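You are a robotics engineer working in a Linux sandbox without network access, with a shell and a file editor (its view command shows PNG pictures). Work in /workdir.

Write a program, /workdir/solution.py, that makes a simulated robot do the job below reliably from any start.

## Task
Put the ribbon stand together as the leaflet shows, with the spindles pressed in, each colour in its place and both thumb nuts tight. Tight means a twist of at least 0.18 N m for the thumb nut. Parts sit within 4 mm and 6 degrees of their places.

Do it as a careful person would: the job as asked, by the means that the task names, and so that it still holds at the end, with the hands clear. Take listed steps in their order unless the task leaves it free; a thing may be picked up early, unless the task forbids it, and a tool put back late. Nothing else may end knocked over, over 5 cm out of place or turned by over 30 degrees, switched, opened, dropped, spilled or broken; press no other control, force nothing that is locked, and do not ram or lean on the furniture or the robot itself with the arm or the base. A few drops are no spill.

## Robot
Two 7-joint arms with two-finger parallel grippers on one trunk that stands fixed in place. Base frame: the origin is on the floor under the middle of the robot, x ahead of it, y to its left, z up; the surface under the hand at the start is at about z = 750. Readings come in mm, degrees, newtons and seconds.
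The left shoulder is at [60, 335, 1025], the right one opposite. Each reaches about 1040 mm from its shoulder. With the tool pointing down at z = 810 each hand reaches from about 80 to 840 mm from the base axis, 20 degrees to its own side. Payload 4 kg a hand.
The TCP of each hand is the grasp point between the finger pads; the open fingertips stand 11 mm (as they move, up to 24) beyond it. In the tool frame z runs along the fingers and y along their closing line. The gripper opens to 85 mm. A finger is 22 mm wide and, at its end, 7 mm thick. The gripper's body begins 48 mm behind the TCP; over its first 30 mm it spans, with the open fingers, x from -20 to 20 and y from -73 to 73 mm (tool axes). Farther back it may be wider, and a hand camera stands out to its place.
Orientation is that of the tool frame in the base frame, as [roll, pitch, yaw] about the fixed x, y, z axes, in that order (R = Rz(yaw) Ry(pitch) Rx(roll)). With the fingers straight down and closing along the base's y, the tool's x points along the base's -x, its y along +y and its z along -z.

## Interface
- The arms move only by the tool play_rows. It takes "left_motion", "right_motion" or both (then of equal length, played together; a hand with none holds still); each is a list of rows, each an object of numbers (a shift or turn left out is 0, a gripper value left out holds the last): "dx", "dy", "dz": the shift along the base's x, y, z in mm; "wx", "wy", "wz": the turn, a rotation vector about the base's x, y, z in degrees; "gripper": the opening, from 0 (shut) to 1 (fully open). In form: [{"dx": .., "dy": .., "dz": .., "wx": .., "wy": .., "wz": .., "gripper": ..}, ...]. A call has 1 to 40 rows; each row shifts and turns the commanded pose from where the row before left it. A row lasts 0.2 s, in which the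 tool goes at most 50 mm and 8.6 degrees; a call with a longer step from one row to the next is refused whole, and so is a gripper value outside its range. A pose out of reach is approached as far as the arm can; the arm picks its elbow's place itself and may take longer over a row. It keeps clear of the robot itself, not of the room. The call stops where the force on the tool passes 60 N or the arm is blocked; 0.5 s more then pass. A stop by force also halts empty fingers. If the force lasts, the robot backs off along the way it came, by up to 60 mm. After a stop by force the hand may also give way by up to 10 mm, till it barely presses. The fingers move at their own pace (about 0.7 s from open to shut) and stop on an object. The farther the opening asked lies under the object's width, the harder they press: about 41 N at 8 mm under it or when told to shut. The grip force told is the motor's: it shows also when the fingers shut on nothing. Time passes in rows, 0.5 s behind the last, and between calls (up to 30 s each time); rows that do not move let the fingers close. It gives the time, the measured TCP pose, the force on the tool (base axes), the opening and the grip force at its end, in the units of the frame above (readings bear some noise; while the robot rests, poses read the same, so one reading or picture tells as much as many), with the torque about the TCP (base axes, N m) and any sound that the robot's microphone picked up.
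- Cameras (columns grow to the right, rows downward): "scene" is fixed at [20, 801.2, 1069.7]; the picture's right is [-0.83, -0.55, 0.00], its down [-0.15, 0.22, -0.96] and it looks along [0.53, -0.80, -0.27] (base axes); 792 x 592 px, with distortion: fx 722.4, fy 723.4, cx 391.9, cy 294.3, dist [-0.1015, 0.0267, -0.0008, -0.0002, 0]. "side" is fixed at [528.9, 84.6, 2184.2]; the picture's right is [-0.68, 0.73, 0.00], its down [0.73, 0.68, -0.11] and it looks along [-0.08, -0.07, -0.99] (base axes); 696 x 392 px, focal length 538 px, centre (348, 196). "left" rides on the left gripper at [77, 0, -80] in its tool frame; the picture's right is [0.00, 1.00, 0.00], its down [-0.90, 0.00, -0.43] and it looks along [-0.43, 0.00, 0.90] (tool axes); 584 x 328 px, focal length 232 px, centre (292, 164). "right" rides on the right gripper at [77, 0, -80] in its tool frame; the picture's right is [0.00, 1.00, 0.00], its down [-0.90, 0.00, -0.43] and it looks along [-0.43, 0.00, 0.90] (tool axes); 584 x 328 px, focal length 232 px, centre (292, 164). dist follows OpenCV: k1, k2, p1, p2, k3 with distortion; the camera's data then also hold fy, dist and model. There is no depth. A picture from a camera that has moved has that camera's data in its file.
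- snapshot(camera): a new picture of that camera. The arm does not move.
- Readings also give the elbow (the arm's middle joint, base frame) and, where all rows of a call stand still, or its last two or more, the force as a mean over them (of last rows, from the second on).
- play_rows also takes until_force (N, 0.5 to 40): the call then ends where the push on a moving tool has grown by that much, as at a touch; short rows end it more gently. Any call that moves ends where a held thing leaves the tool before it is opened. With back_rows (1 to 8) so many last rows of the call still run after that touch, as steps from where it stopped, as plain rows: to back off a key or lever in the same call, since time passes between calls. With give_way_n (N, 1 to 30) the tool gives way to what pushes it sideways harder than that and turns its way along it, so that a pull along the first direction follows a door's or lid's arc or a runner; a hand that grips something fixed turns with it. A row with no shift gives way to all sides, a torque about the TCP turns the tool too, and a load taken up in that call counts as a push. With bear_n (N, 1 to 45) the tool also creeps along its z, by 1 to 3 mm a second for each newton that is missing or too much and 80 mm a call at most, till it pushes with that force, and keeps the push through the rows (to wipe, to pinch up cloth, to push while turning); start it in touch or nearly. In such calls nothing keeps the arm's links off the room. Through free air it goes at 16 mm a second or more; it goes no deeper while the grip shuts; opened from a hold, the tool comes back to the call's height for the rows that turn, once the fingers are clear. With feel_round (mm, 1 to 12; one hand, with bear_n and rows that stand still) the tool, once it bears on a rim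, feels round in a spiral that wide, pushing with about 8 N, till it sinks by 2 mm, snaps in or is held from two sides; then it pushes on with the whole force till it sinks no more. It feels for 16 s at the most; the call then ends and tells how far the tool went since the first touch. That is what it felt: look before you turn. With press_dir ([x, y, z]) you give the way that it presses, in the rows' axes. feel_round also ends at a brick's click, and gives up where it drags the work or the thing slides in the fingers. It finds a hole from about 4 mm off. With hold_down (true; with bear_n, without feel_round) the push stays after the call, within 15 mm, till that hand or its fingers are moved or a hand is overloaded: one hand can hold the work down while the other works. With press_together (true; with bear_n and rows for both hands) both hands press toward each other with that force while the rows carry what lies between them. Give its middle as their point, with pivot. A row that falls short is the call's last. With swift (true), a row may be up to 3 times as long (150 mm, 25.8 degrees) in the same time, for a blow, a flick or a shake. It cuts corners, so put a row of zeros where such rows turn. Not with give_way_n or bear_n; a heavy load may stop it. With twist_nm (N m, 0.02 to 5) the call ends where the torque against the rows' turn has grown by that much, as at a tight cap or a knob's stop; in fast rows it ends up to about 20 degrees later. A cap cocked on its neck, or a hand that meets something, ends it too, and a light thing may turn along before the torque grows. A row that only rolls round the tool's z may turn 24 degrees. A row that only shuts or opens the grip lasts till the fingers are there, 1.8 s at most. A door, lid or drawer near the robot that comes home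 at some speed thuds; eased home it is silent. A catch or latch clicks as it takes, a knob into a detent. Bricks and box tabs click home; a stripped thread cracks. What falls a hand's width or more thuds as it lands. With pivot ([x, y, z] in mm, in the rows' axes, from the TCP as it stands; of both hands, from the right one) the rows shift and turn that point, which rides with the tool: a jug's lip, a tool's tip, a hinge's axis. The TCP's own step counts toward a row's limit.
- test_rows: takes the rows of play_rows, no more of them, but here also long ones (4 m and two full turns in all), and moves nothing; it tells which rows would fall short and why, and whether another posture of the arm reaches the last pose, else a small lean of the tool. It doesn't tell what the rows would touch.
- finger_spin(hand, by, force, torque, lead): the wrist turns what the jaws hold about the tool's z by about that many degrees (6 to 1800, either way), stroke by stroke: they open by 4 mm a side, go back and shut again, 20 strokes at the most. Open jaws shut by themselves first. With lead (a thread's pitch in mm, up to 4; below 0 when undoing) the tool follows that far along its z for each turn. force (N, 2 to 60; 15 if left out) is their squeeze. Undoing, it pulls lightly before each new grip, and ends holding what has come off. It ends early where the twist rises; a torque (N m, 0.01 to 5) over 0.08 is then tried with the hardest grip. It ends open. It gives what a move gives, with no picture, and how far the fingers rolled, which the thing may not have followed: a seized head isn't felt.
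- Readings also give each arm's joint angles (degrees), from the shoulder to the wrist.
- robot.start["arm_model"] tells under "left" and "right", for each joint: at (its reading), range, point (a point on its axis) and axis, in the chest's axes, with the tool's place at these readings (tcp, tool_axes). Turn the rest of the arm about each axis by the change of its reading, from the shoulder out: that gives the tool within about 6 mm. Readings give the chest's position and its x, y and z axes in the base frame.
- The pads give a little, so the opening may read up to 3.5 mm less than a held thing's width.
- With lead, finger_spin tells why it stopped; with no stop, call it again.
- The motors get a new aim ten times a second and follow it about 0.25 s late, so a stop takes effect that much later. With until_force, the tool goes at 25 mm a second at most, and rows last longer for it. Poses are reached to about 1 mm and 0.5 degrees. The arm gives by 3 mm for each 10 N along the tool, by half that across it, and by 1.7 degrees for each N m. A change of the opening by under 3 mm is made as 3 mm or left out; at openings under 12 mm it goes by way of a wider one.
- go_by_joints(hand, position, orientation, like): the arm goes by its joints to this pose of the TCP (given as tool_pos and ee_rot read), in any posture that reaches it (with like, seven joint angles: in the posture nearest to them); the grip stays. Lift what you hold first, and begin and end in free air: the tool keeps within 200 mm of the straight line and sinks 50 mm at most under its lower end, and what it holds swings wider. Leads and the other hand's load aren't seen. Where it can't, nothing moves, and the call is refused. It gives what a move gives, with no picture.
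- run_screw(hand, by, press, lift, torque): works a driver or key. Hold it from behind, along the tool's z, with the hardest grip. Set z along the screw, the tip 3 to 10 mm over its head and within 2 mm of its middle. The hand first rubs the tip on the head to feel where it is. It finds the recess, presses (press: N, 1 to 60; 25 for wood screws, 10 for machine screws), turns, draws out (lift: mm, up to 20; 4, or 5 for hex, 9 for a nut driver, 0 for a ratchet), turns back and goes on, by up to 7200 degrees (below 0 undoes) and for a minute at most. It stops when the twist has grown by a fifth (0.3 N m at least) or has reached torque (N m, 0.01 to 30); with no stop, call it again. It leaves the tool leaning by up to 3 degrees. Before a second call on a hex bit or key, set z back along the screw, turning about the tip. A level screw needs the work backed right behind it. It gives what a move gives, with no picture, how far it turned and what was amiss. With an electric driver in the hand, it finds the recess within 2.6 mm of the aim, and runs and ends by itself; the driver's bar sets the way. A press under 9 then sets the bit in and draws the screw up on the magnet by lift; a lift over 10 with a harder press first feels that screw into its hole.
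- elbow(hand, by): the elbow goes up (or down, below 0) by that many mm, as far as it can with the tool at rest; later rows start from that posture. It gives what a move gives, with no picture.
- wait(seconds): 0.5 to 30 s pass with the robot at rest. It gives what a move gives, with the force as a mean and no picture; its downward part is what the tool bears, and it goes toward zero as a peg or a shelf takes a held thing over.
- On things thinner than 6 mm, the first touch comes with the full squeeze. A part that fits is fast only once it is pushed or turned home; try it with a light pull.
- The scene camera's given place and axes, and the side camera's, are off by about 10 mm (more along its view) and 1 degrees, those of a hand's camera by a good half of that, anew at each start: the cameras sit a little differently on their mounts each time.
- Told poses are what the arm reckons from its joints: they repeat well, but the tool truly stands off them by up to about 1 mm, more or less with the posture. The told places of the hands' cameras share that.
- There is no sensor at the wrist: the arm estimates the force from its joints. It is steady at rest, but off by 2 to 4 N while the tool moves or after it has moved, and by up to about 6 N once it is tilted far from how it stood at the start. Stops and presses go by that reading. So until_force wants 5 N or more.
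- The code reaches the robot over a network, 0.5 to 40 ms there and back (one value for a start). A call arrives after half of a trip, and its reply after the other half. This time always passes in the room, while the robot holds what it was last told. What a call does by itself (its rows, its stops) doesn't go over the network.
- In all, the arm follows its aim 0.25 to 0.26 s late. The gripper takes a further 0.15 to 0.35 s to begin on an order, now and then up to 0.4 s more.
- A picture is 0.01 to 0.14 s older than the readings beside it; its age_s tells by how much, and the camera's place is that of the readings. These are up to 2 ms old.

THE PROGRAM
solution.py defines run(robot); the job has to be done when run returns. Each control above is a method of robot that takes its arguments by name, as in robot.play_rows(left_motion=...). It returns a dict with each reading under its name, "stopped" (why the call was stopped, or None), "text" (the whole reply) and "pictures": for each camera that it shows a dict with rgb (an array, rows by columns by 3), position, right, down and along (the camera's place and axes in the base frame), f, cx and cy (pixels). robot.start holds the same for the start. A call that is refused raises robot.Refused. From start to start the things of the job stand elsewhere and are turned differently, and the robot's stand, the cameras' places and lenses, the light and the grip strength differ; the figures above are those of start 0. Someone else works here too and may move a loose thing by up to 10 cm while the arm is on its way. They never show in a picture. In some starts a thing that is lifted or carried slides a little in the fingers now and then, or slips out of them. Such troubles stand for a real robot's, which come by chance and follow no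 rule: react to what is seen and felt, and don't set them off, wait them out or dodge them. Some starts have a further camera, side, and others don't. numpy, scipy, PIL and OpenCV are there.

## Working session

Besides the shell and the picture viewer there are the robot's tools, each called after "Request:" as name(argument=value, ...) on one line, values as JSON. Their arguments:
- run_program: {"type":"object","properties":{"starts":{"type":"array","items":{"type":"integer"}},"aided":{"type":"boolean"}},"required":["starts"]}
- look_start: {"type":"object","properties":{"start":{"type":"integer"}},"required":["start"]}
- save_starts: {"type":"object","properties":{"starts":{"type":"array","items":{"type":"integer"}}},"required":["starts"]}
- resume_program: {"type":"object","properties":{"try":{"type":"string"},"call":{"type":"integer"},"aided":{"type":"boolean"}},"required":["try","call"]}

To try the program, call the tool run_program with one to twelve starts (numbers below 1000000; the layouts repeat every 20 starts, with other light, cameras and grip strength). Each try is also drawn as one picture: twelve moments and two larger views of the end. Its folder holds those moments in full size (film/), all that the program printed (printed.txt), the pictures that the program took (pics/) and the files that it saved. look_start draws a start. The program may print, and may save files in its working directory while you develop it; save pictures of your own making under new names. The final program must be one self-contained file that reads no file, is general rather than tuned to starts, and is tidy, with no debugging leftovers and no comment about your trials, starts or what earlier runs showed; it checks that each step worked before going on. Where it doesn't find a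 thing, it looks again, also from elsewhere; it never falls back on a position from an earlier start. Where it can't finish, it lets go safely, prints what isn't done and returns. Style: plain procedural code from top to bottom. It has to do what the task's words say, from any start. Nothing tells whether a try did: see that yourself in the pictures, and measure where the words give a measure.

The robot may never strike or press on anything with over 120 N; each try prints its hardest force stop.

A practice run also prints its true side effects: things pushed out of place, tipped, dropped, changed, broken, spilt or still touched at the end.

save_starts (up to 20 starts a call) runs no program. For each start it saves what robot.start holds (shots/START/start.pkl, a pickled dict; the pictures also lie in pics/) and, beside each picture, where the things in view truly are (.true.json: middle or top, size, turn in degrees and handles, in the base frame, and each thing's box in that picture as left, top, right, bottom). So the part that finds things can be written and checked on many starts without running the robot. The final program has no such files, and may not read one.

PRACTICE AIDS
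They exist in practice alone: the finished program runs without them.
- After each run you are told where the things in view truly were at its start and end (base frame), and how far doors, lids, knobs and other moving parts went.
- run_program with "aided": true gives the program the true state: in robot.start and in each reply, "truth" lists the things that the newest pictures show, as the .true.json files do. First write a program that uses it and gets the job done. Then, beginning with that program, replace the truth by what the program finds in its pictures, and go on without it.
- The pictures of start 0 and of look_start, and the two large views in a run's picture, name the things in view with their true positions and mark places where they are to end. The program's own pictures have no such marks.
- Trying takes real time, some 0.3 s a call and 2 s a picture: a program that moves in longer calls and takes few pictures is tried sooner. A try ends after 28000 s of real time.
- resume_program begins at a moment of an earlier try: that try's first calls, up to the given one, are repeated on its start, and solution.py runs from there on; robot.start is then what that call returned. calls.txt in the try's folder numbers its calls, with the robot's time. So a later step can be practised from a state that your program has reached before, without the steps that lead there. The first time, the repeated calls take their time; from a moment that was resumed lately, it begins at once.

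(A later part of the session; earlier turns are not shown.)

```bash
cd /workdir && cat src/z_dev.py && cat src/e_plan.py && ls runs/024_start153 && cat lg.sh sec.sh
```

```text
# ---- development logging (not part of the final program)
import pickle as _pickle, time as _time, traceback as _tb, copy as _copy
np.set_printoptions(precision=1, suppress=True, linewidth=200)
_L, _S = [], []
def _log(*a):
    _L.append(f"{state['reading']['clock']:7.1f} " + ' '.join(map(str, a)))
def _wrap(name, before=None, after=None):
    f = globals()[name]
    def g(*a, **k):
        if before: before(*a, **k)
        r = f(*a, **k)
        if after: after(r, *a, **k)
        return r
    globals()[name] = g
def _extra():
    r = state['reading']
    return ' '.join(l for l in r['text'].split('\n') if not l.startswith(('clock', 'left_', 'right_', 'chest', 'left joints', 'right joints')))[:200]
def _moved(r, hand, poses, **k):
    rd = state['reading']
    _log('  move', hand[0], poses[-1], 'err', measured(hand) - poses[-1], 'F', rd[hand + '_ft_force'], 'o', opening(hand), 'el', np.round(rd[hand + '_joint angles']).astype(int), k.get('until_force', ''), _extra())
_wrap('move', after=_moved)
_wrap('plain_posture', after=lambda r, h, p: _moved(r, h, [p]))
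_wrap('set_fingers', after=lambda r, h, w: _log('  fingers', h[0], w, '->', opening(h), 'Tz', state['reading'][h + '_torque'][2], _extra()))
_wrap('bear', after=lambda r, h, f, **k: _log('  bear', h[0], f, k, r, measured(h), _extra()))
def _truth(thing):
    key = {'stand': 'base', 'bar': 'top bar'}.get(thing['kind'], thing['kind'])
    ts = [t for t in state.get('truth') or [] if key in t['name']]
    if not ts or 'at' not in thing: return ''
    h = {'stand': 137, 'spindle': 119, 'bar': 12, 'guide': 40}.get(thing['kind']) or SPOOL_HEIGHTS.get(thing['kind'], 14)
    c = thing['at'] + thing['axes'][:, 2] * h / 2
    t = min(ts, key=lambda t: np.linalg.norm(c - t['centre']))
    return f"vs truth {c - t['centre']} tilt {t.get('tilt')}"
def _look(hand):
    r = state['robot'].snapshot(camera=hand)
    p = r['pictures'][hand]
    state['truth'] = r.get('truth')
    _S.append(dict(p, cam=hand, truth=r.get('truth'), pose=measured(hand), opening=opening(hand), things=_copy.deepcopy(things), mount=dict(state['mount']), clock=state['reading']['clock'], tag=_tb.extract_stack()[-2].name))
    _log('  look', len(_S) - 1, hand[0], _S[-1]['tag'])
    return make_view(hand, p, measured(hand), opening(hand))
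look = _look
_Q = [None]
_wrap('fit', after=lambda r, *a: _Q.__setitem__(0, f'q{r[0]:.2f} n{r[1]}'))
def _tilt(t): return round(math.degrees(math.acos(min(1, t['axes'][2, 2]))), 1)
_wrap('spot', after=lambda r, t, *a: _log(' spot', t['name'], r, t.get('at'), f"q{t.get('quality', 0):.2f}", _Q[0], _truth(t)))
_wrap('spot_stand', after=lambda r, v: _log(' stand', r, things['stand']['at'], round(heading(things['stand']['axes'][:, 0]), 2), _Q[0], _truth(things['stand'])))
_G = [None]
_wrap('spot_in_hand', before=lambda t, v: _G.__setitem__(0, t['at']), after=lambda r, t, v: _log(' inhand', t['name'], r, 'shift', (t['at'] - _G[0]) @ tool_axes(v['pose']), 'tilt', _tilt(t), _Q[0], _truth(t)))
_wrap('calibrate', after=lambda r, h, v: _log(' calibrate', h, round(r, 2), state['mount'][h][0]))
_wrap('choose_grip', after=lambda r, t, *a: _log('PLAN', t['name'], r and dict(r, goal=r['goal'] and r['goal']['at'])))
_wrap('survey', after=lambda r: _log('SURVEY', r, [(t['name'], t['at'].round(), round(t['quality'], 2)) for t in things.values() if 'at' in t]))
_wrap('search', before=lambda t: _log('SEARCH', t['name']))
_wrap('take', after=lambda r, t, p: _log('TAKE', t['name'], t['state']))
_wrap('place', after=lambda r, t, p: _log('PLACE', t['name'], t['state'], t.get('fast', '')))
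_wrap('seen_seated', after=lambda r, t, h: _log('SEATED', t['name'], r, t['state'], _Q[0], _truth(t)))
_wrap('spin_upright', after=lambda r, t, h: _log(' spin', r, measured(h), _extra()))
_wrap('felt_twists', after=lambda r, n, h, s: _log(' TWISTS', np.round(np.array(r) * 100).astype(int), round(np.mean(r), 3), opening(h)))
_wrap('make_fast', after=lambda r, t: _log('FAST', t['name'], r))
_wrap('set_down', after=lambda r, t, *a: _log('SETDOWN', t['name'], t['state']))
_wrap('make_room', after=lambda r, t: _log('ROOM', t['name'], r))
_wrap('find_fallen', after=lambda r, k, *a: _log(' fallen', k, [(t['at'].round(), round(tilt_of(t)), round(t['quality'], 2), t['seen'], _truth(t)) for t in r[:2]]))
_run = run
def run(robot):
    try:
        _run(robot)
    except BaseException:
        _L.append(_tb.format_exc()); print(_tb.format_exc()[-600:])
    open('log.txt', 'w').write('\n'.join(_L) + '\n')
    _pickle.dump(_S, open('shots.pkl', 'wb'))
    print('clock', state['reading']['clock'], 'pictures', len(_S))


# ---------------------------------------------------------------- choosing a grip

# Each kind's width, the height at which it is gripped, how far that lies from the fingertips, and by how much the
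# grip may be shifted along its length.
GRIPS = dict(spindle=(12, 79, 12, (0, -15, 15, -30, 27)), guide=(8, 34, 5, (-41, 41)), bar=(28, 9, 5, (0, -55, 55)),
             nut=(26, 11.3, 6, (0,)), **{colour: (56, height - 5, 8, (0,)) for colour, height in SPOOL_HEIGHTS.items()})
# The height on the stand at which each kind's foot first meets what it goes on or into.
ENTRIES = dict(spindle=BASE_TOP, guide=34, bar=STUD_TOP, nut=STUD_TOP, **dict.fromkeys(SPOOL_HEIGHTS, SPINDLE_FOOT + 119))
WIDE_ROOM, NARROW_ROOM = 16, 8
FAIR_COST = 16


@functools.cache
def gripper_points(widths):
    """Points all over the gripper at these openings, in the tool's axes."""
    points = []
    for outline, x0, x1 in gripper_parts(widths[0])[:6] + gripper_parts(widths[1]):
        corners = np.array([(0, y, z) for y, z in outline], float)
        rim = np.vstack([corners, polyline(corners, 7)[:, :3]])
        points += [rim + [x, 0, 0] for x in np.linspace(x0, x1, 2 + (x1 - x0) // 8)]
        points += [rim * scale + corners.mean(0) * (1 - scale) + [x, 0, 0] for x in (x0, x1) for scale in (.7, .4, .1)]
    return np.vstack(points)


def pillars(thing):
    """What a thing puts in the way from above: for each of its parts the middle of its top, level axes, half sides and rounding."""
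    form, at, axes = SHAPES[thing['kind']], thing['at'], thing['axes']
    if is_upright(thing) or is_long(thing):
        return ([(at + axes @ [x, y, top], axes[:2, :2], (hx, hy), 0) for x, y, hx, hy, _, top in form['boxes']]
                + [(at + axes @ [x, y, top], np.eye(2), (0, 0), radius) for x, y, radius, _, top in form['rods']])
    return [(at + axes[:, 2] * z + UP * radius * math.hypot(*axes[:2, 2]), np.eye(2), (0, 0), radius)
            for _, _, radius, foot, top in form['rods'] for z in np.linspace(foot, top, 2 + int(top - foot) // 8)]


def lifts_needed(points, obstacles, margins):
    """How far the points would have to rise to stand above the pillars, made wider by each of the margins."""
    lifts, points = np.zeros(len(margins)), points[points[:, 2].argsort()]
    for top, axes, half, radius in obstacles:
        low = points[:np.searchsorted(points[:, 2], top[2] + 2)]
        distance = np.hypot(*np.maximum(0, np.abs((low - top)[:, :2] @ axes) - half).T) - radius
        if distance.min(initial=1000) < max(margins):
            lifts = np.maximum(lifts, [top[2] + 2 - low[distance < margin, 2].min(initial=1000) for margin in margins])
    return lifts


def overlap(thing, lean):
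    """How far the lowest corner of the fingertips lies below the gripped point."""
    return GRIPS[thing['kind']][2] * math.cos(math.radians(lean)) + 11 * abs(math.sin(math.radians(lean)))


def grip_pose(thing, offset, yaw, lean):
    """The pose in which the hand grips the thing, such that it has this lean once the thing is upright."""
    width, height, inset, _ = GRIPS[thing['kind']]
    height = max(height, 2.5 + overlap(thing, lean))
    if thing['kind'] == 'guide':  # The finger links, 47 mm up, have to pass between two spools.
        offset += 47 * math.tan(math.radians(lean))
    ahead, _, up = thing['axes'][:, 2] @ about_z(yaw)
    point = [0, offset * np.sign(about_z(yaw)[:, 0] @ thing['axes'][:, 1]), height] if is_long(thing) else [0, 0, height + offset]
    pose = np.array([0, 0, 0, yaw, lean - heading((up, ahead)), 0.])
    pose[:3] = thing['at'] + thing['axes'] @ point - tool_axes(pose)[:, 2] * (fingertip(width) - inset)
    return pose


def long_axis(thing):
    return thing['axes'][:, 1 if is_long(thing) else 2]


def square_yaw(thing, yaw):
    """The yaw nearest to this one at which the fingers close squarely on the thing."""
    if is_upright(thing) and not is_long(thing):
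        return yaw
    return yaw + wrapped(2 * (heading(long_axis(thing)) - yaw)) / 2


def grip_options(hand, thing, offset, lean, room, slack=0):
    """The reachable poses in which the hand can hold the thing, each with its cost and how far it has to stay above.

    It may stay above by the slack, or as far as the fingertips still get hold of a tilted thing."""
    width = GRIPS[thing['kind']][0]
    points = gripper_points((width, width + room))
    near = [pillar for other in known_things() + state['cups'] if other['name'] != thing['name'] for pillar in pillars(other)
            if np.linalg.norm((pillar[0] - thing['at'])[:2]) - max(pillar[2]) < 140 + pillar[0][2] - TABLE + 2 * abs(lean)]
    ahead, floor = azimuth(hand, thing['at']), bottom_and_top(thing)[0]
    options = []
    for yaw in sorted({round(square_yaw(thing, ahead + turn), 3) for turn in range(-120, 121, 8)}):
        pose = grip_pose(thing, offset, yaw, lean)
        high = raised(pose, CLEAR - floor)
        if LEAST_LEAN < pose[4] < MOST_LEAN and reaches(hand, pose) and reaches(hand, high):
            body = points @ tool_axes(pose).T + pose[:3]
            lifts = np.maximum(max(0, floor + .5 - body[:, 2].min()), lifts_needed(body, near, (1.2, 4.5, 9)))
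            if lifts[0] <= (slack if is_upright(thing) else overlap(thing, pose[4]) - 3.5):
                strain = max(0, np.linalg.norm(wrist(hand, high)) - 690) / 15 + ((yaw - ahead) / 100) ** 2 + abs(pose[4]) / 12
                crowding = min(3, lifts[1] - lifts[0]) + min(3, lifts[2] - lifts[1]) / 2
                failures = sum(max(0, 1 - np.linalg.norm((failed - pose) * [1, 1, .5, 1.5, 1.5, 0]) / 45)
                               for failed_hand, failed in thing['failures'] if failed_hand == hand)
                shortfall = lifts[0] / 10 + 1.5 * max(0, lifts[0] - slack - 8.5)
                options.append((strain + crowding + shortfall + 4 * failures, pose, max(lifts[0], min(slack, lifts[1]))))
    return options


def seated(thing):
    """The thing as it will sit on the stand."""
    stand = things['stand']
    return dict(thing, at=stand['at'] + stand['axes'] @ thing['seat'], axes=stand['axes'])


def seat_options(hand, thing, offset, lean):
    """The poses in which the hand can let go of the thing on its seat, or as little above it as the fingers need."""
    drop = min(55, max(0, ENTRIES[thing['kind']] - thing['seat'][2] - 8)) if thing['kind'] != 'spindle' else 0
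    usable = 0 <= lean <= (MOST_LEAN if thing['kind'] == 'spindle' else 34)
    return grip_options(hand, seated(thing), offset, lean, NARROW_ROOM, drop) if usable else []


def ways_to_take(thing):
    """All ways in which a hand can take the thing, the plainest first."""
    leans, ways = [0, 8, 15, 24, 34], []
    if not is_upright(thing):
        leans = [lean + side * tilt_of(thing) for lean in (-34, -24, -12, 0, 12, 24, 36, 50) for side in (1, -1)]
    for lean, room, offset, hand in itertools.product(leans, (WIDE_ROOM, NARROW_ROOM), GRIPS[thing['kind']][3], HANDS):
        extra = abs(offset) / (50 if is_long(thing) else 15) + 3 * (room == NARROW_ROOM)
        ways += [dict(hand=hand, offset=offset, lean=lean, room=room, take=raised(pose, rise), rise=rise, cost=cost + extra)
                 for cost, pose, rise in grip_options(hand, thing, offset, lean, room)]
    return sorted(ways, key=lambda way: way['cost'])


def choose_grip(thing, ways, goal=None):
    """The best plan to take the thing in one of these ways to a goal on the table, or else to its seat. None if there is none."""
    best, leaves = None, {}
    for way in ways:
        if best and way['cost'] > best['cost']:
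            break
        hand, offset, lean = grip = way['hand'], way['offset'], way['lean']
        if grip not in leaves:
            leaves[grip] = grip_options(hand, goal, offset, lean, WIDE_ROOM) if goal else seat_options(hand, thing, offset, lean)
        for cost, leave, drop in leaves[grip]:
            cost += way['cost'] + abs(way['take'][3] - leave[3]) / 150
            if not best or cost < best['cost']:
                best = dict(way, goal=goal, leave=leave, drop=drop, cost=cost)
    return best


def choose_detour(thing, ways):
    """A plan that lays the thing on a bare place of the table from which it can be brought to its seat, or None."""
    lying = thing['kind'] == 'spindle' and not is_upright(thing)
    places = sorted(bare_places(state['survey']), key=lambda place: np.linalg.norm(place - thing['at']))
    for place, turn in itertools.product(places, (90, -90, 135, -135) if lying else (90,)):
        goal = dict(thing, at=place, axes=about_z(turn) @ tipped(93 * lying), failures=[])
        goal['at'] = place + (place - middle_of(goal)) * [1, 1, 0] + (TABLE - bottom_and_top(goal)[0]) * UP
        plan = choose_grip(thing, ways, goal)
        onward = plan and choose_grip(goal, ways_to_take(goal))
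        if onward and onward['cost'] < FAIR_COST:
            return plan
    return None


def choose_strokes(nut):
    """The hand, the lean and the range of yaws that best turn a nut: upright if an arm reaches it so."""
    for lean in (0, 20, 28, 34):
        ranges = []
        for hand in HANDS:
            yaws = azimuth(hand, nut['at']) + np.arange(-75, 76, 5)
            yaws = [yaw for yaw in yaws if reaches(hand, raised(grip_pose(nut, 0, yaw, lean), 10))]
            if len(yaws) > (20 if lean < 34 else 4):
                ranges.append((np.linalg.norm(wrist(hand, grip_pose(nut, 0, np.mean(yaws), lean))), hand, max(yaws), min(yaws)))
        if ranges:
            return lean, *min(ranges)[1:]
    return None
calls.txt
film
film.png
log.txt
pics
printed.txt
shots.pkl
solution.py
#!/bin/bash
# compact view of a log: lg.sh dir from to
sed -n "${2:-1},${3:-9999}p" $1/log.txt | sed -E 's/ el \[[^]]*\]//; s/stopped in row [0-9]+ \((left|right) hand\): /STOP /; s/the force on the tool changed.*/force/; s/array|np.float64//g; s/ +/ /g; s/\[ /[/g; s/\. / /g' | cut -c1-${W:-190}
#!/bin/bash
# sec.sh run 'from pattern' lines
n=$(grep -n "$2" runs/$1/log.txt | head -1 | cut -d: -f1); ./lg.sh runs/$1 $((n+${4:-0})) $((n+$3))
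```

```bash
cd /workdir && cat src/a_geom.py src/d_move.py
```

```text
"""Puts the ribbon stand together with two arms and their hand cameras.

Lengths are in mm, angles in degrees. A hand's pose is [x, y, z, yaw, lean, roll]: yaw is the side its camera is
on, and lean tips the fingers toward that side. A thing is a dict with its kind, the middle of its foot (at), its
axes and its state (loose, lost, held or placed).
"""
import colorsys
import functools
import itertools
import math

import cv2
import numpy as np
from scipy.optimize import least_squares
from scipy.spatial.transform import Rotation

HANDS = ('left', 'right')
UP = np.array([0., 0., 1.])
TABLE, TRAY = 750., 754.
WORKSPACE = (260, 900, -540, 680)
LEAST_LEAN, STEEP_LEAN, MOST_LEAN = -37, 40, 66

# The stand's x points from the guide to the spindles, its y to the leaflet's left.
BASE_TOP, POST_TOP, STUD_TOP = 20.5, 115., 137.
SPINDLE_X, SPINDLE_YS, POST_YS, GUIDE_X, CHANNEL_YS = 18., (82., 0., -82.), (132., -132.), -42., (105.3, -105.3)
SPINDLE_FOOT, COLLAR_TOP = 7., 24.
STACKS = (('white', 'red', 'pink'), ('yellow', 'green', 'purple'), ('black', 'orange', 'blue', 'brown'))
SPOOL_HEIGHTS = dict(white=42, yellow=28, black=21, red=21, green=28, orange=21, pink=21, purple=28, blue=21, brown=21)

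state = {'aim': {}, 'mount': {}, 'working': None, 'snaps': 0, 'cups': []}
things = {}


# ---------------------------------------------------------------- shapes

def polyline(corners, spacing=4.):
    """Rows of a point and its tangent along a closed polygon."""
    corners = np.array(corners, float)
    rows = []
    for a, b in zip(corners, np.roll(corners, -1, 0)):
        length = np.linalg.norm(b - a)
        n = max(1, int(length / spacing))
        rows += [np.r_[a + (b - a) * (i + .5) / n, (b - a) / length] for i in range(n)]
    return np.array(rows)


def ring(x, y, z, radius, spacing=3.5):
    """Rows of a point and its tangent along a level circle."""
    a = np.linspace(0, 2 * np.pi, max(16, int(2 * np.pi * radius / spacing)), endpoint=False)
    return np.c_[x + radius * np.cos(a), y + radius * np.sin(a), z + 0 * a, -np.sin(a), np.cos(a), 0 * a]


def rectangle(x, y, z, hx, hy):
    return polyline([(x - hx, y - hy, z), (x + hx, y - hy, z), (x + hx, y + hy, z), (x - hx, y + hy, z)])


def shape(edges, rods=(), boxes=(), flanks=(), rims=()):
    """A kind of thing. Its bulk is rods (x, y, radius, foot, top) and boxes (x, y, half x, half y, foot, top). What shows
    of it is sharp edges, round flanks (x, y, radius at the foot and at the top, foot, top) and thin rims (radius, foot, top)."""
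    return dict(edges=np.vstack(edges), rods=rods, boxes=boxes, flanks=flanks, rims=rims)


def build_shapes():
    posts = [(SPINDLE_X, y, *part) for y in POST_YS for part in ((8, BASE_TOP, POST_TOP), (3, POST_TOP, STUD_TOP))]
    teeth = [(0, y, 4, half, 14, 40) for y, half in ((-102.5, 7.5), (-41, 28), (41, 28), (102.5, 7.5))]
    comb = [(-110, 0), (-110, 40)]
    for y in (-82, 0, 82):
        comb += [(y - 13, 40), (y - 13, 16), (y + 13, 16), (y + 13, 40)]
    comb += [(110, 40), (110, 0)]
    shapes = dict(
        stand=shape([rectangle(0, 0, BASE_TOP, 55, 145)] + [ring(SPINDLE_X, y, BASE_TOP, 6.2) for y in SPINDLE_YS]
                    + [ring(SPINDLE_X, y, POST_TOP, 8) for y in POST_YS]
                    + [rectangle(GUIDE_X, y, 34, 8.2, 9.2) for y in CHANNEL_YS],
                    rods=posts, boxes=[(0, 0, 55, 145, 0, BASE_TOP)] + [(GUIDE_X, y, 8.2, 9.2, BASE_TOP, 34) for y in CHANNEL_YS],
                    flanks=[(x, y, radius, radius, foot, top) for x, y, radius, foot, top in posts]),
        spindle=shape([ring(0, 0, 0, 6), ring(0, 0, 119, 3)],
                      rods=[(0, 0, 6, 0, 110), (0, 0, 4.5, 110, 114), (0, 0, 3, 114, 119), (0, 0, 11, 14, 17)],
                      flanks=[(0, 0, 6, 6, 0, 14), (0, 0, 6, 6, 17, 110), (0, 0, 6, 3, 110, 119)], rims=[(11, 14, 17)]),
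        guide=shape([polyline([(x, y, z) for y, z in comb]) for x in (-4, 4)]
                    + [[(x, y, z, 1, 0, 0) for y, z in comb for x in np.arange(-2.5, 3)]],
                    boxes=[(0, 0, 4, 110, 0, 16)] + teeth),
        bar=shape([rectangle(0, 0, 12, 14, 145)] + [ring(0, y, 12, 7) for y in SPINDLE_YS] + [ring(0, y, 12, 3.6) for y in POST_YS],
                  boxes=[(0, 0, 14, 145, 0, 12)]),
        nut=shape([ring(0, 0, 14.3, 3.6), ring(0, 0, 14.3, 13)], rods=[(0, 0, 13, 6, 14.3), (0, 0, 6, 0, 6)]),
        cup=shape([ring(0, 0, 14, 10)], rods=[(0, 0, 10, 0, 14)]))
    for colour, height in SPOOL_HEIGHTS.items():
        radii = (6.4, 28) if colour == 'white' else (6.4, 9.2, 21.6, 28)
        shapes[colour] = shape([ring(0, 0, height, radius) for radius in radii], rods=[(0, 0, 28, 0, height)])
        shapes[colour]['lying'] = shape([ring(0, 0, z, radius) for z in (0, height) for radius in (6.4, 28)],
                                        rods=[(0, 0, 26, 0, height)], flanks=[(0, 0, 26, 26, 2, height - 2)])
    return shapes


SHAPES = build_shapes()


def about_z(angle):
    return Rotation.from_euler('z', angle, degrees=True).as_matrix()


def tipped(angle):
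    """The axes of a thing whose top is tipped toward x by this angle."""
    return Rotation.from_euler('y', angle, degrees=True).as_matrix()


def tilt_of(thing):
    return math.degrees(math.acos(np.clip(thing['axes'][2, 2], -1, 1)))


def height_of(kind):
    return SHAPES[kind]['edges'][:, 2].max()


def middle_of(thing):
    return thing['at'] + thing['axes'][:, 2] * height_of(thing['kind']) / 2


def solids(thing):
    """The convex parts of a thing, each given by points on it."""
    form = SHAPES[thing['kind']]
    parts = [[rectangle(x, y, z, hx, hy) for z in ends] for x, y, hx, hy, *ends in form['boxes']]
    parts += [[ring(x, y, z, radius) for z in ends] for x, y, radius, *ends in form['rods']]
    return [np.vstack(part)[:, :3] @ thing['axes'].T + thing['at'] for part in parts]


def bottom_and_top(thing):
    heights = np.vstack(solids(thing))[:, 2]
    return heights.min(), heights.max()


def is_long(thing):
    return bool(SHAPES[thing['kind']]['boxes'])


def is_upright(thing):
    return tilt_of(thing) < 5


def is_lying(thing):
    return tilt_of(thing) > 75


def looks_of(thing):
    """The shape by which a thing shows, as it stands or lies."""
    form = SHAPES[thing['kind']]
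    return form.get('lying', form) if is_lying(thing) else form


def heading(vector):
    return math.degrees(math.atan2(vector[1], vector[0]))


def wrapped(angle):
    return (angle + 180) % 360 - 180


def tool_axes(pose):
    return Rotation.from_euler('ZXY', [pose[3], pose[5], -pose[4]], degrees=True).as_matrix() @ np.diag([1., -1., -1.])


def fingertip(opening):
    """How far the fingertips stand beyond the TCP."""
    return math.sqrt(57.15 ** 2 - (opening / 2 - 5.5) ** 2) - 32.9


def gripper_parts(opening):
    """The gripper as convex outlines in the tool's y and z, each with its extent along x."""
    pad, tip = opening / 2, fingertip(opening)
    swing = math.radians(34) - math.asin((pad - 5.5) / 57.15)
    knuckle_y, knuckle_z = 30.6 + 31.8 * math.cos(swing), -83 + 31.8 * math.sin(swing)
    finger = [(pad, tip), (pad + 7, tip), (pad + 12, tip - 5), (pad + 30, tip - 48), (pad, tip - 38)]
    outer = [(pad + 1, tip - 38), (pad + 14, tip - 38), (pad + 30, tip - 48), (knuckle_y + 6, knuckle_z + 4),
             (knuckle_y + 4, knuckle_z - 7), (26, -90)]
    inner = [(pad + 2, tip - 39), (pad + 14, tip - 41), (pad + 14, tip - 49), (18, -82), (6, -82), (6, -72)]
    parts = [([(side * y, z) for y, z in outline], -half, half)
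             for side in (-1, 1) for outline, half in ((finger, 11), (outer, 13), (inner, 20))]
    for half_y, z0, z1, x0, x1 in ((22, -48, -80, -20, 20), (40, -76, -200, -40, 40), (28, -74, -120, -60, -28),
                                   (46, -68, -115, 40, 100), (40, -200, -355, -48, 48)):
        parts.append(([(-half_y, z0), (half_y, z0), (half_y, z1), (-half_y, z1)], x0, x1))
    return parts


# ---------------------------------------------------------------- moving

SHOULDERS = dict(left=np.array([60., 335., 1025.]), right=np.array([60., -335., 1025.]))
PARK_X, PARK_Y = 400, 430
CLEAR, SLIDE_ROOM = TABLE + STUD_TOP + 12, 20


def pose_of(position, axes, near_yaw):
    yaw, roll, pitch = Rotation.from_matrix(axes @ np.diag([1., -1., -1.])).as_euler('ZXY', degrees=True)
    return np.r_[position, near_yaw + wrapped(yaw - near_yaw), -pitch, roll]


def measured(hand):
    axes = Rotation.from_euler('xyz', state['reading'][hand + '_ee_rot'], degrees=True).as_matrix()
    return pose_of(state['reading'][hand + '_tool_pos'], axes, state['aim'][hand][3])


def opening(hand):
    return state['reading'][hand + '_opening']


def azimuth(hand, point):
    return heading(point[:3] - SHOULDERS[hand])


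def wrist(hand, pose):
    """Where the wrist is, from the shoulder."""
    return pose[:3] - 309.5 * tool_axes(pose)[:, 2] - SHOULDERS[hand]


def reaches(hand, pose):
    """Whether an arm can take a pose and stay clear of the other one, which is parked."""
    turn, from_shoulder = 125 if pose[4] > 12 else 182, wrist(hand, pose)
    x, y, _ = np.array([pose[:3], SHOULDERS[hand] + from_shoulder]).T
    gap = np.hypot(x - PARK_X, np.maximum(0, PARK_Y + y * np.sign(SHOULDERS[hand][1]))).min()
    return 270 < np.linalg.norm(from_shoulder) < 720 and abs(pose[3] - azimuth(hand, pose)) < turn and gap > 180


def within_reach(hand, pose):
    """The pose, shifted level toward or away from the shoulder as far as the arm needs."""
    x, y, z = wrist(hand, pose)
    distance = np.clip(math.hypot(x, y), 310, math.sqrt(705 ** 2 - z ** 2))
    return pose + np.array([x, y, 0, 0, 0, 0]) * (distance / math.hypot(x, y) - 1)


def raised(pose, by):
    return pose + [0, 0, by, 0, 0, 0]


def at_least(pose, z):
    return raised(pose, max(0, z - pose[2]))


def holds(hand, thing):
    return -5 < opening(hand) - GRIPS[thing['kind']][0] < 3


def play(hand, rows, **options):
    """Plays rows with one hand and keeps track of what it holds and hears. Returns why it was stopped, if it was."""
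    for i in range(0, len(rows), 40):
        state['reading'] = state['robot'].play_rows(**{hand + '_motion': rows[i:i + 40]}, **options)
        state['snaps'] += 'snap' in str(state['reading'].get('heard'))
        if state['reading']['stopped']:
            break
    for thing in things.values():
        if thing['state'] == 'held' and thing['hand'] == hand:
            pose, (offset, axes) = measured(hand), thing['grip']
            thing['at'], thing['axes'] = pose[:3] + tool_axes(pose) @ offset, tool_axes(pose) @ axes
            thing['state'] = 'held' if holds(hand, thing) else 'lost'
    return state['reading']['stopped']


def move(hand, poses, step=40, width=None, rest=1, trim=.4, **options):
    """Moves along straight lines through the poses, resting at each. Returns whether the hand got there.

    The next move makes up for the share trim of what the hand ends off its aim, or for all of it if that is much.
    A hand that is held off its aim by what it grips wants no trim."""
    rows, last = [], state['aim'][hand]
    for pose in poses:
        count = math.ceil(max(np.linalg.norm((pose - last)[:3]) / step, np.linalg.norm((pose - last)[3:]) / 8))
        path = np.linspace(last, pose, count + 1)
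        for a, b in zip(path, path[1:]):
            turn = Rotation.from_matrix(tool_axes(b) @ tool_axes(a).T).as_rotvec(degrees=True)
            rows.append(dict(zip(('dx', 'dy', 'dz', 'wx', 'wy', 'wz'), np.r_[(b - a)[:3], turn].tolist())))
        rows, last = rows + [{} for _ in range(rest if count else 0)], pose
    rows = rows or [{}]
    if width is not None:
        rows[0]['gripper'] = min(1, width / 85)
    stopped = play(hand, rows, **options)
    state['aim'][hand] = last
    error = measured(hand) - last
    arrived = not stopped and np.abs(error).max() < 3.5
    state['aim'][hand] = last + error * (1 if stopped or (trim and not arrived) else trim)
    return arrived


def set_fingers(hand, width):
    play(hand, [{'gripper': min(1, width / 85)}])


def bear(hand, force, turns=(0,) * 10, **options):
    """Presses straight down with a force, and meanwhile makes these small turns about the vertical."""
    play(hand, [{'wz': turn} for turn in turns], bear_n=force, press_dir=[0, 0, -1], **options)
    state['aim'][hand] = measured(hand)


def plain_posture(hand, pose):
    """Goes by the joints to a high pose, so that the elbow ends up on top and no joint is near its end."""
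    orientation = Rotation.from_matrix(tool_axes(pose)).as_euler('xyz', degrees=True)
    try:
        state['reading'] = state['robot'].go_by_joints(hand=hand, position=pose[:3].tolist(), orientation=orientation.tolist(),
                                                       like=[0, 25, 0, 75, 0, 70, 0])
    except state['robot'].Refused:
        move(hand, [pose])
        return
    state['aim'][hand] = pose
    state['aim'][hand] = measured(hand)


def clear_height(pose):
    """The height at which a hand that is turned as in this pose clears everything, also if its load slides or swings down."""
    tool, depths = tool_axes(pose), [28]
    for thing in (thing for thing in things.values() if thing['state'] == 'held'):
        load = dict(thing, at=tool @ thing['grip'][0], axes=tool @ thing['grip'][1])
        depths += [SLIDE_ROOM - bottom_and_top(load)[0], np.linalg.norm(load['at']) * (thing['kind'] == 'spindle')]
    return CLEAR + max(depths)


def travel(hand, goal, width=None):
    """Goes to a pose at a height that clears everything, after the other hand has made room. Returns whether it got there."""
    if state['working'] not in (None, hand):
        park(state['working'])
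    state['working'] = hand
    height = max(clear_height(state['aim'][hand]), clear_height(goal))
    for attempt in range(3):
        if attempt == 2:
            move(hand, [at_least(state['aim'][hand], height + 70)])
            plain_posture(hand, np.r_[SHOULDERS[hand][:2] + [450, 0], height + 70, 0, 0, 0])
        if state['aim'][hand][2] < height - 3 and np.abs(state['aim'][hand] - goal).max() > 8:
            move(hand, [at_least(state['aim'][hand], height)], step=25)
        start, end = state['aim'][hand], at_least(goal, state['aim'][hand][2] if attempt == 1 else height)
        middle = within_reach(hand, (start + end) / 2)
        detour = [middle] if np.linalg.norm(middle - (start + end) / 2) > 25 else []
        if move(hand, detour + [end, goal], width=width, rest=2):
            return True
    return False


def park(hand):
    """Draws a hand back to its own side."""
    side = 1 if hand == 'left' else -1
    travel(hand, np.array([PARK_X, side * PARK_Y, CLEAR + 45, side * 45, 0, 0.]))
    state['working'] = None


def look(hand):
    picture = state['robot'].snapshot(camera=hand)['pictures'][hand]
    return make_view(hand, picture, measured(hand), opening(hand))


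def viewpoint(hand, point, height, yaw, lean):
    """The pose at this height from which the camera sees the point just ahead of the fingers."""
    pose = np.array([0, 0, height, yaw, lean, 0.])
    offset, axes = state['mount'][hand]
    eye, ray = tool_axes(pose) @ offset, tool_axes(pose) @ axes @ [0, -.14, 1]
    pose[:2] = (point - eye - ray * (point[2] - height - eye[2]) / ray[2])[:2]
    return within_reach(hand, pose)


def look_round(hand, point, angles, height, width=85):
    """Pictures of a point from several sides, given as pairs of yaw and lean."""
    views = []
    for yaw, lean in angles:
        travel(hand, viewpoint(hand, point, height, yaw, lean), width=width)
        views.append(look(hand))
    return views
```

```bash
cd /workdir && for r in 024_start151 024_start153 024_start152 024_start156; do echo == $r; grep -E "TWISTS|FAST nut|spin " runs/$r/log.txt | cut -c1-200; done; tail -5 runs/024_start153/calls.txt; cat runs/024_start153/printed.txt
```

```text
== 024_start151
  589.3  TWISTS [-15 -30 -35 -38 -28 -29 -12 -24 -27 -43 -20  -2] -0.253 42.0
  767.0  TWISTS [-22  -2 -27 -13 -16 -38 -18 -32 -30  -5 -34  -7] -0.204 25.2
  782.4  TWISTS [-34 -24 -12  -9 -40 -10 -26 -19 -44   0 -36  -9] -0.219 25.2
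  796.7  TWISTS [-10 -32 -21 -29  -5  -5   5 -26   2 -19 -13 -21] -0.145 25.2
  811.1  TWISTS [-18   9 -47 -18 -24 -20 -26 -25  -8  -6 -25 -26] -0.194 25.2
  825.4  TWISTS [ -8  12 -29 -14  -8 -33 -16 -30 -22  10 -32  12] -0.133 25.2
  841.4  TWISTS [-23   4  36  20 -18  -1  20  -2 -17   1  17 -15] 0.017 26.0
  855.6  TWISTS [-10   3   8  20  -2 -14  23   4  -7 -16  10  -1] 0.016 26.0
  869.8  TWISTS [ -1   1  40   3 -10 -26  31   2 -30  -6  10  -5] 0.007 26.0
  885.3  TWISTS [ -3 -11   4  18 -13 -20   5  -9   1 -25   1  15] -0.031 25.6
  888.6 FAST nut 1 True
 1115.4  spin True [546.2 -10.8 905.7  12.7  -0.7   0. ] fingers rolled: 553.0 strokes: 6 stopped: the twist at the wrist rose to the torque asked for
 1117.7 FAST nut 2 True
== 024_start153
  633.0  TWISTS [-16 -43 -35 -29  -2 -29 -11  -5 -14 -14 -13   3] -0.172 42.0
  810.6  TWISTS [-26 -17 -16 -36  -6  -2 -19  -4 -19 -20  -6 -17] -0.157 25.2
  825.8  TWISTS [-19  -8 -12 -22 -37 -20  -1  -2 -10 -12 -20  -4] -0.139 25.2
  843.6  TWISTS [-12 -11 -24  -7  -1 -26 -29 -27  -6  -8  -5 -13] -0.141 25.2
  859.1  TWISTS [-20 -21 -26 -27 -33 -10 -13  -8  -4  -7 -11  -8] -0.158 25.2
  875.0  TWISTS [-27 -14 -14 -16 -20 -29 -16 -11 -20 -14 -13 -16] -0.174 25.2
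  892.5  TWISTS [ -8  22 -13  -3 -23 -16  21  -5  -4   0  18  -4] -0.011 26.0
  907.5  TWISTS [-30 -35   7  -1  -9  -4  31   6   4   3  20  -4] -0.011 26.0
  922.0  TWISTS [ -8 -25   8   3  -9 -10  -7 -10 -17 -25   4  20] -0.064 25.6
  936.5  TWISTS [  3 -23  -5   5   6 -32  10   2 -22  -4  15  10] -0.03 25.6
  950.7  TWISTS [-10 -17  -4  -5   9 -20  16  -7 -10 -13  13  16] -0.028 25.6
  964.9  TWISTS [  0 -16   9  14 -11 -20  -5  15   3  -1   8  21] 0.014 25.6
  979.3  TWISTS [-18 -24 -12  14  -9 -27 -30   0   5   3   2  10] -0.071 25.6
  994.5  TWISTS [-15 -28 -12  -5   2  -9   5   1  12 -13   8  19] -0.029 25.6
 1009.8  TWISTS [-15 -12 -42  19  -9  -2 -10  -4   8  -7  11   2] -0.05 25.6
 1024.1  TWISTS [-12 -15 -29   5  -3 -24  -9  24  14  10 -22   3] -0.048 25.6
 1038.4  TWISTS [  3 -22 -38  -6   4  -6 -14   0   4   1 -19  23] -0.058 25.2
 1054.1  TWISTS [  0   3 -17 -10   2   0 -10  27  -4   4  12  18] 0.022 25.2
 1070.5  TWISTS [  2  -1 -25  12  12  -3  -7  16  10  -5   3  19] 0.027 25.2
 1086.8  TWISTS [  5  -3 -15  11  11   3  -9  33  18  28   8  16] 0.089 25.2
 1091.4 FAST nut 1 True
 1317.5  spin True [551.4  45.5 907.9 -66.    0.5   0.5] fingers rolled: 553.0 strokes: 6 stopped: the twist at the wrist rose to the torque asked for
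 1319.9 FAST nut 2 True
== 024_start152
  784.8  spin True [682.3 281.7 907.9  23.1   0.1   0.3] fingers rolled: 579.0 strokes: 6 stopped: the twist at the wrist rose to the torque asked for
  787.2 FAST nut 1 True
  834.4  TWISTS [ 9  1 16 20  2 18  4 16 30 47 20 14  9 16 -7 14  4  0 -8 -7] 0.11 41.5
  995.7  TWISTS [18 24 29 14 24 23  5 20 25 -1  3 14 38  7  9  8 11  8 23 20] 0.162 25.2
 1017.5  TWISTS [20 20 19 22 16 21 38 38 41 29 25 17 15 32 20 30 12  4 15 17] 0.225 25.2
 1041.8  TWISTS [26 26 33 29  7 24 17 41 11 40 61 70 71 40 37 36 74 58 45 28] 0.387 25.2
 1064.6  TWISTS [62 65 47 22 77 64 30 43 47 31 45 39 76 90 29 31 60 47 25 36] 0.483 25.5
 1088.4  TWISTS [51 67 34 38 54 60 49 32 30 72 49 36 14 78 70 38 28 48 34 23] 0.452 26.1
 1092.6 FAST nut 2 True
== 024_start156
  783.4  spin True [683.7 231.9 906.1 -37.8   0.3   0.7] fingers rolled: 553.0 strokes: 6 stopped: the twist at the wrist rose to the torque asked for
  785.8 FAST nut 1 True
  837.7  TWISTS [ 6 12  5  5  1 18  6 14 20 15 12  5 12 12 14  6  9  7 15  7] 0.101 42.0
  999.6  TWISTS [ 0 16  3 28 16 16 17 10 16 18 23 17 26 12 16 20 20 18 16 29] 0.169 25.3
 1021.3  TWISTS [10  3  4 18  4 21  8 28 17  3 12 14  8 24  2 21 20 22 30 22] 0.145 25.3
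 1044.6  TWISTS [ 6 11 10 17  4  1 36 27 19 29 54 68 78 58 26 49 64 59 38 27] 0.341 25.3
 1067.3  TWISTS [46 45 21 18 40 48 35 13 57 60 46 33 55 63 50 22 63 67 43 30] 0.428 25.5
 1090.6  TWISTS [44 31 41 34 49 67 50 24 40 58 35 36 62 54 60 32 25 55 47 23] 0.433 25.5
 1094.0 FAST nut 2 True
792 1252.6 s finger_spin
793 1317.5 s finger_spin
794 1318.7 s play_rows
795 1319.9 s play_rows
796 1323.6 s play_rows
The ribbon stand is put together.
clock 1323.6 pictures 97
```

```bash
cd /workdir && ls runs/024_start153/film && grep -nE "stand True" runs/024_start153/log.txt | tail -8 && grep -n "FAST nut 1" runs/024_start153/log.txt && ./sec.sh 024_start153 'FAST nut 1' 1 -40 | cut -c1-170; grep -E "calibrate" runs/024_start153/log.txt; grep -n "1091\.\|1086\.\|892\.\|875\." runs/024_start153/calls.txt; cat exp_long.py | head -40
```

```text
00_0s.png
01_41s.png
02_102s.png
03_144s.png
04_204s.png
05_288s.png
06_445s.png
07_612s.png
08_758s.png
09_888s.png
10_1096s.png
11_1324s.png
529:  608.2  stand True [686.4  37.3 750. ] -102.16 q0.51 n379 
534:  610.4  stand True [686.2  37.3 750. ] -102.25 q0.55 n378 
543:  617.9  stand True [686.5  37.3 750. ] -102.29 q0.57 n550 
547:  620.0  stand True [685.9  37.2 750. ] -102.32 q0.63 n746 
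964: 1112.5  stand True [684.2  33.9 750. ] -102.33 q0.66 n348 
969: 1114.8  stand True [684.2  34.1 750. ] -102.35 q0.66 n330 
978: 1121.8  stand True [684.3  33.7 750. ] -102.53 q0.66 n246 
982: 1123.3  stand True [684.4  33.9 750. ] -102.54 q0.67 n407 
945: 1091.4 FAST nut 1 True
 1051.8 move r [801.2 -12.8 905.3 1 34 0 ] err [0.7 -0.5 -0.2 0.1 -0.2 -0 ] F [-0.8, -1.3, 0.8] o 26.0 
 1052.5 move r [801.3 -11.5 905.3 -6.5 34 0 ] err [0.1 -0.9 -0.1 0.3 0 -0.1] F [0.6, -2.5, 0.1] o 26.0 
 1053.4 move r [801.5 -10.2 905.3 -14 34 0 ] err [-0.2 -0.4 0.2 -0.3 -0.1 0 ] F [-2.0, -4.7, -0.5] o 25.6 
 1054.1 move r [801.9 -8.9 905.3 -21.5 34 0 ] err [0.3 -1.1 0.4 0.2 0 -0.1] F [-1.7, -2.3, -0.3] o 25.2 
 1054.1 TWISTS [0 3 -17 -10 2 0 -10 27 -4 4 12 18] 0.022 25.2
 1056.4 fingers r 36 -> 36.4 Tz -0.03 
 1059.6 move r [807.5 -21.8 905.3 68.5 34 0 ] err [0.4 -0.4 0.5 0 -0.2 0.2] F [-0.5, 3.4, -0.7] o 36.4 
 1060.7 fingers r 0 -> 25.2 Tz -0.07 
 1061.5 move r [806.3 -21.3 905.3 61 34 0 ] err [0.2 1.1 -0.7 0.2 0 0.1] F [-2.4, 2.6, 0.7] o 26.0 
 1062.3 move r [805.2 -20.6 905.3 53.5 34 0 ] err [-0 0.5 -0.5 -0 0.2 0.1] F [-1.9, 2.9, 0.5] o 26.0 
 1063.0 move r [804.2 -19.8 905.3 46 34 0 ] err [0.6 0.7 -0.8 0.2 0.3 0.2] F [-1.1, 2.9, 0.1] o 25.6 
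 1063.8 move r [803.4 -18.8 905.3 38.5 34 0 ] err [-0.3 -0.3 -0.5 0.5 -0.2 -0.2] F [-2.8, 1.3, 0.2] o 25.2 
 1064.5 move r [802.6 -17.7 905.3 31 34 0 ] err [-0 -0.3 -0.6 0.2 0.1 0 ] F [-1.2, 1.9, -0.1] o 26.0 
 1065.2 move r [802 -16.6 905.3 23.5 34 0 ] err [0.3 -0.2 -0.7 0.3 0.2 0.1] F [-0.1, 1.6, 0.5] o 26.0 
 1066.0 move r [801.6 -15.3 905.3 16 34 0 ] err [0.4 -0.2 -0.7 -0.2 0.2 0.2] F [0.4, 0.7, 0.3] o 25.6 
 1066.7 move r [801.3 -14.1 905.3 8.5 34 0 ] err [-0.1 -0.2 -0.5 0.4 0.2 -0.2] F [-0.6, 0.2, 0.7] o 25.2 
 1068.2 move r [801.2 -12.8 905.3 1 34 0 ] err [0.7 -0.6 -0.6 0.1 -0.1 0 ] F [0.0, -1.7, 0.4] o 26.0 
 1069.0 move r [801.3 -11.5 905.3 -6.5 34 0 ] err [-0.3 -0.4 -0.7 -0.1 -0.1 -0.1] F [0.6, -2.2, -0.4] o 26.0 
 1069.8 move r [801.5 -10.2 905.3 -14 34 0 ] err [-0.1 -0.6 -0.7 -0.2 0 0.1] F [-1.1, -2.3, 1.0] o 25.6 
 1070.5 move r [801.9 -9 905.3 -21.5 34 0 ] err [-0.9 -0.1 -0.8 0.2 -0.1 -0.3] F [-1.9, -3.3, 1.7] o 25.2 
 1070.5 TWISTS [2 -1 -25 12 12 -3 -7 16 10 -5 3 19] 0.027 25.2
 1072.4 fingers r 36 -> 36.4 Tz 0.03 
 1075.6 move r [807.5 -21.8 905.3 68.5 34 0 ] err [0.6 -0.2 -0.7 -0.1 0 0.2] F [-0.7, 2.3, 0.0] o 36.4 
 1076.9 fingers r 0 -> 25.2 Tz -0.2 
 1077.6 move r [806.3 -21.3 905.3 61 34 0 ] err [0.2 1.3 -0.4 0.4 0.2 0 ] F [0.8, 3.9, -0.6] o 26.0 
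 1078.4 move r [805.2 -20.6 905.3 53.5 34 0 ] err [0.1 0.6 -0.6 0.3 -0.2 -0.1] F [-1.6, 3.0, 0.2] o 26.0 
 1079.1 move r [804.2 -19.8 905.3 46 34 0 ] err [0.2 0.6 -0.8 -0 0.1 0.1] F [-0.3, 2.7, 0.3] o 25.6 
 1079.8 move r [803.4 -18.8 905.3 38.5 34 0 ] err [-0.6 -0.3 -0.5 0.5 0.1 -0 ] F [-4.2, 1.2, -0.3] o 25.2 
 1080.6 move r [802.6 -17.7 905.3 31 34 0 ] err [0.3 0 -0.5 0.4 0.1 -0 ] F [-1.0, 1.9, 0.1] o 25.6 
 1081.3 move r [802 -16.6 905.3 23.5 34 0 ] err [0.7 -0 -0.4 0.3 0.3 0 ] F [1.3, 2.5, -0.1] o 26.0 
 1082.1 move r [801.6 -15.3 905.3 16 34 0 ] err [0.6 -0.3 -0.4 -0.1 -0.1 0.2] F [0.4, 0.3, 0.1] o 25.6 
 1082.8 move r [801.3 -14.1 905.3 8.5 34 0 ] err [1.1 -0.1 -0.5 0.4 0.1 -0.2] F [3.9, 1.5, -0.2] o 25.2 
 1084.3 move r [801.2 -12.8 905.3 1 34 0 ] err [0.1 -0.3 -0.6 0.1 0 -0.2] F [-0.1, -1.2, 0.0] o 25.6 
 1085.1 move r [801.3 -11.5 905.3 -6.5 34 0 ] err [0.8 -0.5 -0.4 0 0 0 ] F [-1.0, -2.1, -0.8] o 26.0 
 1086.1 move r [801.5 -10.2 905.3 -14 34 0 ] err [-0 -0.5 -0.2 0 -0.2 0 ] F [-1.5, -2.9, -1.0] o 25.6 
 1086.8 move r [801.9 -9 905.3 -21.5 34 0 ] err [0.3 -0.7 -0.2 0.3 0.2 -0.2] F [-2.4, -3.0, -1.0] o 25.2 
 1086.8 TWISTS [5 -3 -15 11 11 3 -9 33 18 28 8 16] 0.089 25.2
 1089.1 fingers r 36 -> 36.4 Tz 0.03 
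 1090.3 fingers r 42 -> 42.4 Tz -0.17 
 1091.4 move r [801.9 -9 939 -21.5 34 0 ] err [-0.5 0.2 -0.5 0 -0.2 -0 ] F [0.2, -0.4, -1.3] o 42.4 
 1091.4 FAST nut 1 True
 1091.4 PLAN nut 2 {'hand': 'left', 'offset': 0, 'lean': 0, 'room': 16, 'take': ([595.2, 254.6, 783.1, -24.5, 0 , 0 ]), 'rise': (0.0), 'cost': (0.04518647028507172), 'goa
   26.7  calibrate left 0.1 [ 73.7   0.1 -71.6]
   40.9  calibrate right 0.17 [ 75.4  -3.  -88.5]
550:550 875.0 s play_rows
565:565 892.5 s play_rows
759:759 1086.1 s play_rows
760:760 1086.8 s play_rows
763:763 1091.4 s play_rows

# ---- experiment: guide and bar with induced errors
_ERR = [None]
_seat_pose = seat_pose
def seat_pose(thing, near):
    pose = _seat_pose(thing, near)
    if _ERR[0] is not None:
        dx, dy, dyaw = _ERR[0]
        d = things['stand']['axes'] @ [dx, 0, 0] + dy * toward_hand(thing, pose + np.r_[things['stand']['axes'][:, 1], 0, 0, 0])[:3]
        pose = pose + np.r_[d, dyaw, 0, 0]
    return pose
_wrap('insert', after=lambda r, *a: (_ERR.__setitem__(0, None), _log('INSERT', r)))
def _run(robot):
    parts = list_parts(); take_readings(robot)
    if not survey(): print('survey failed'); return
    out = []
    for name, errs in (('guide', [(0, 0, 0), (0, 3.5, 0), (0, -3.5, 0), (3.5, 0, 0), (0, -8, 0)]), ('bar', [(0, 0, 0), (0, 0, .7), (2.2, 0, 0), (0, 2.2, 0)])):
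        for e in errs:
            t = things[name]; _ERR[0] = e; t0 = state['reading']['clock']; n0 = len(_L)
            _log('TRIAL', name, e)
            if t['state'] == 'placed': t['state'] = 'loose'
            ok = fit_part(t)
            out.append(f"{name}{e}:{ok}/{sum('INSERT' in l for l in _L[n0:])}/{_truth(t)[9:]}")
            if not ok: break
    let_go()
    print(' | '.join(out))
```

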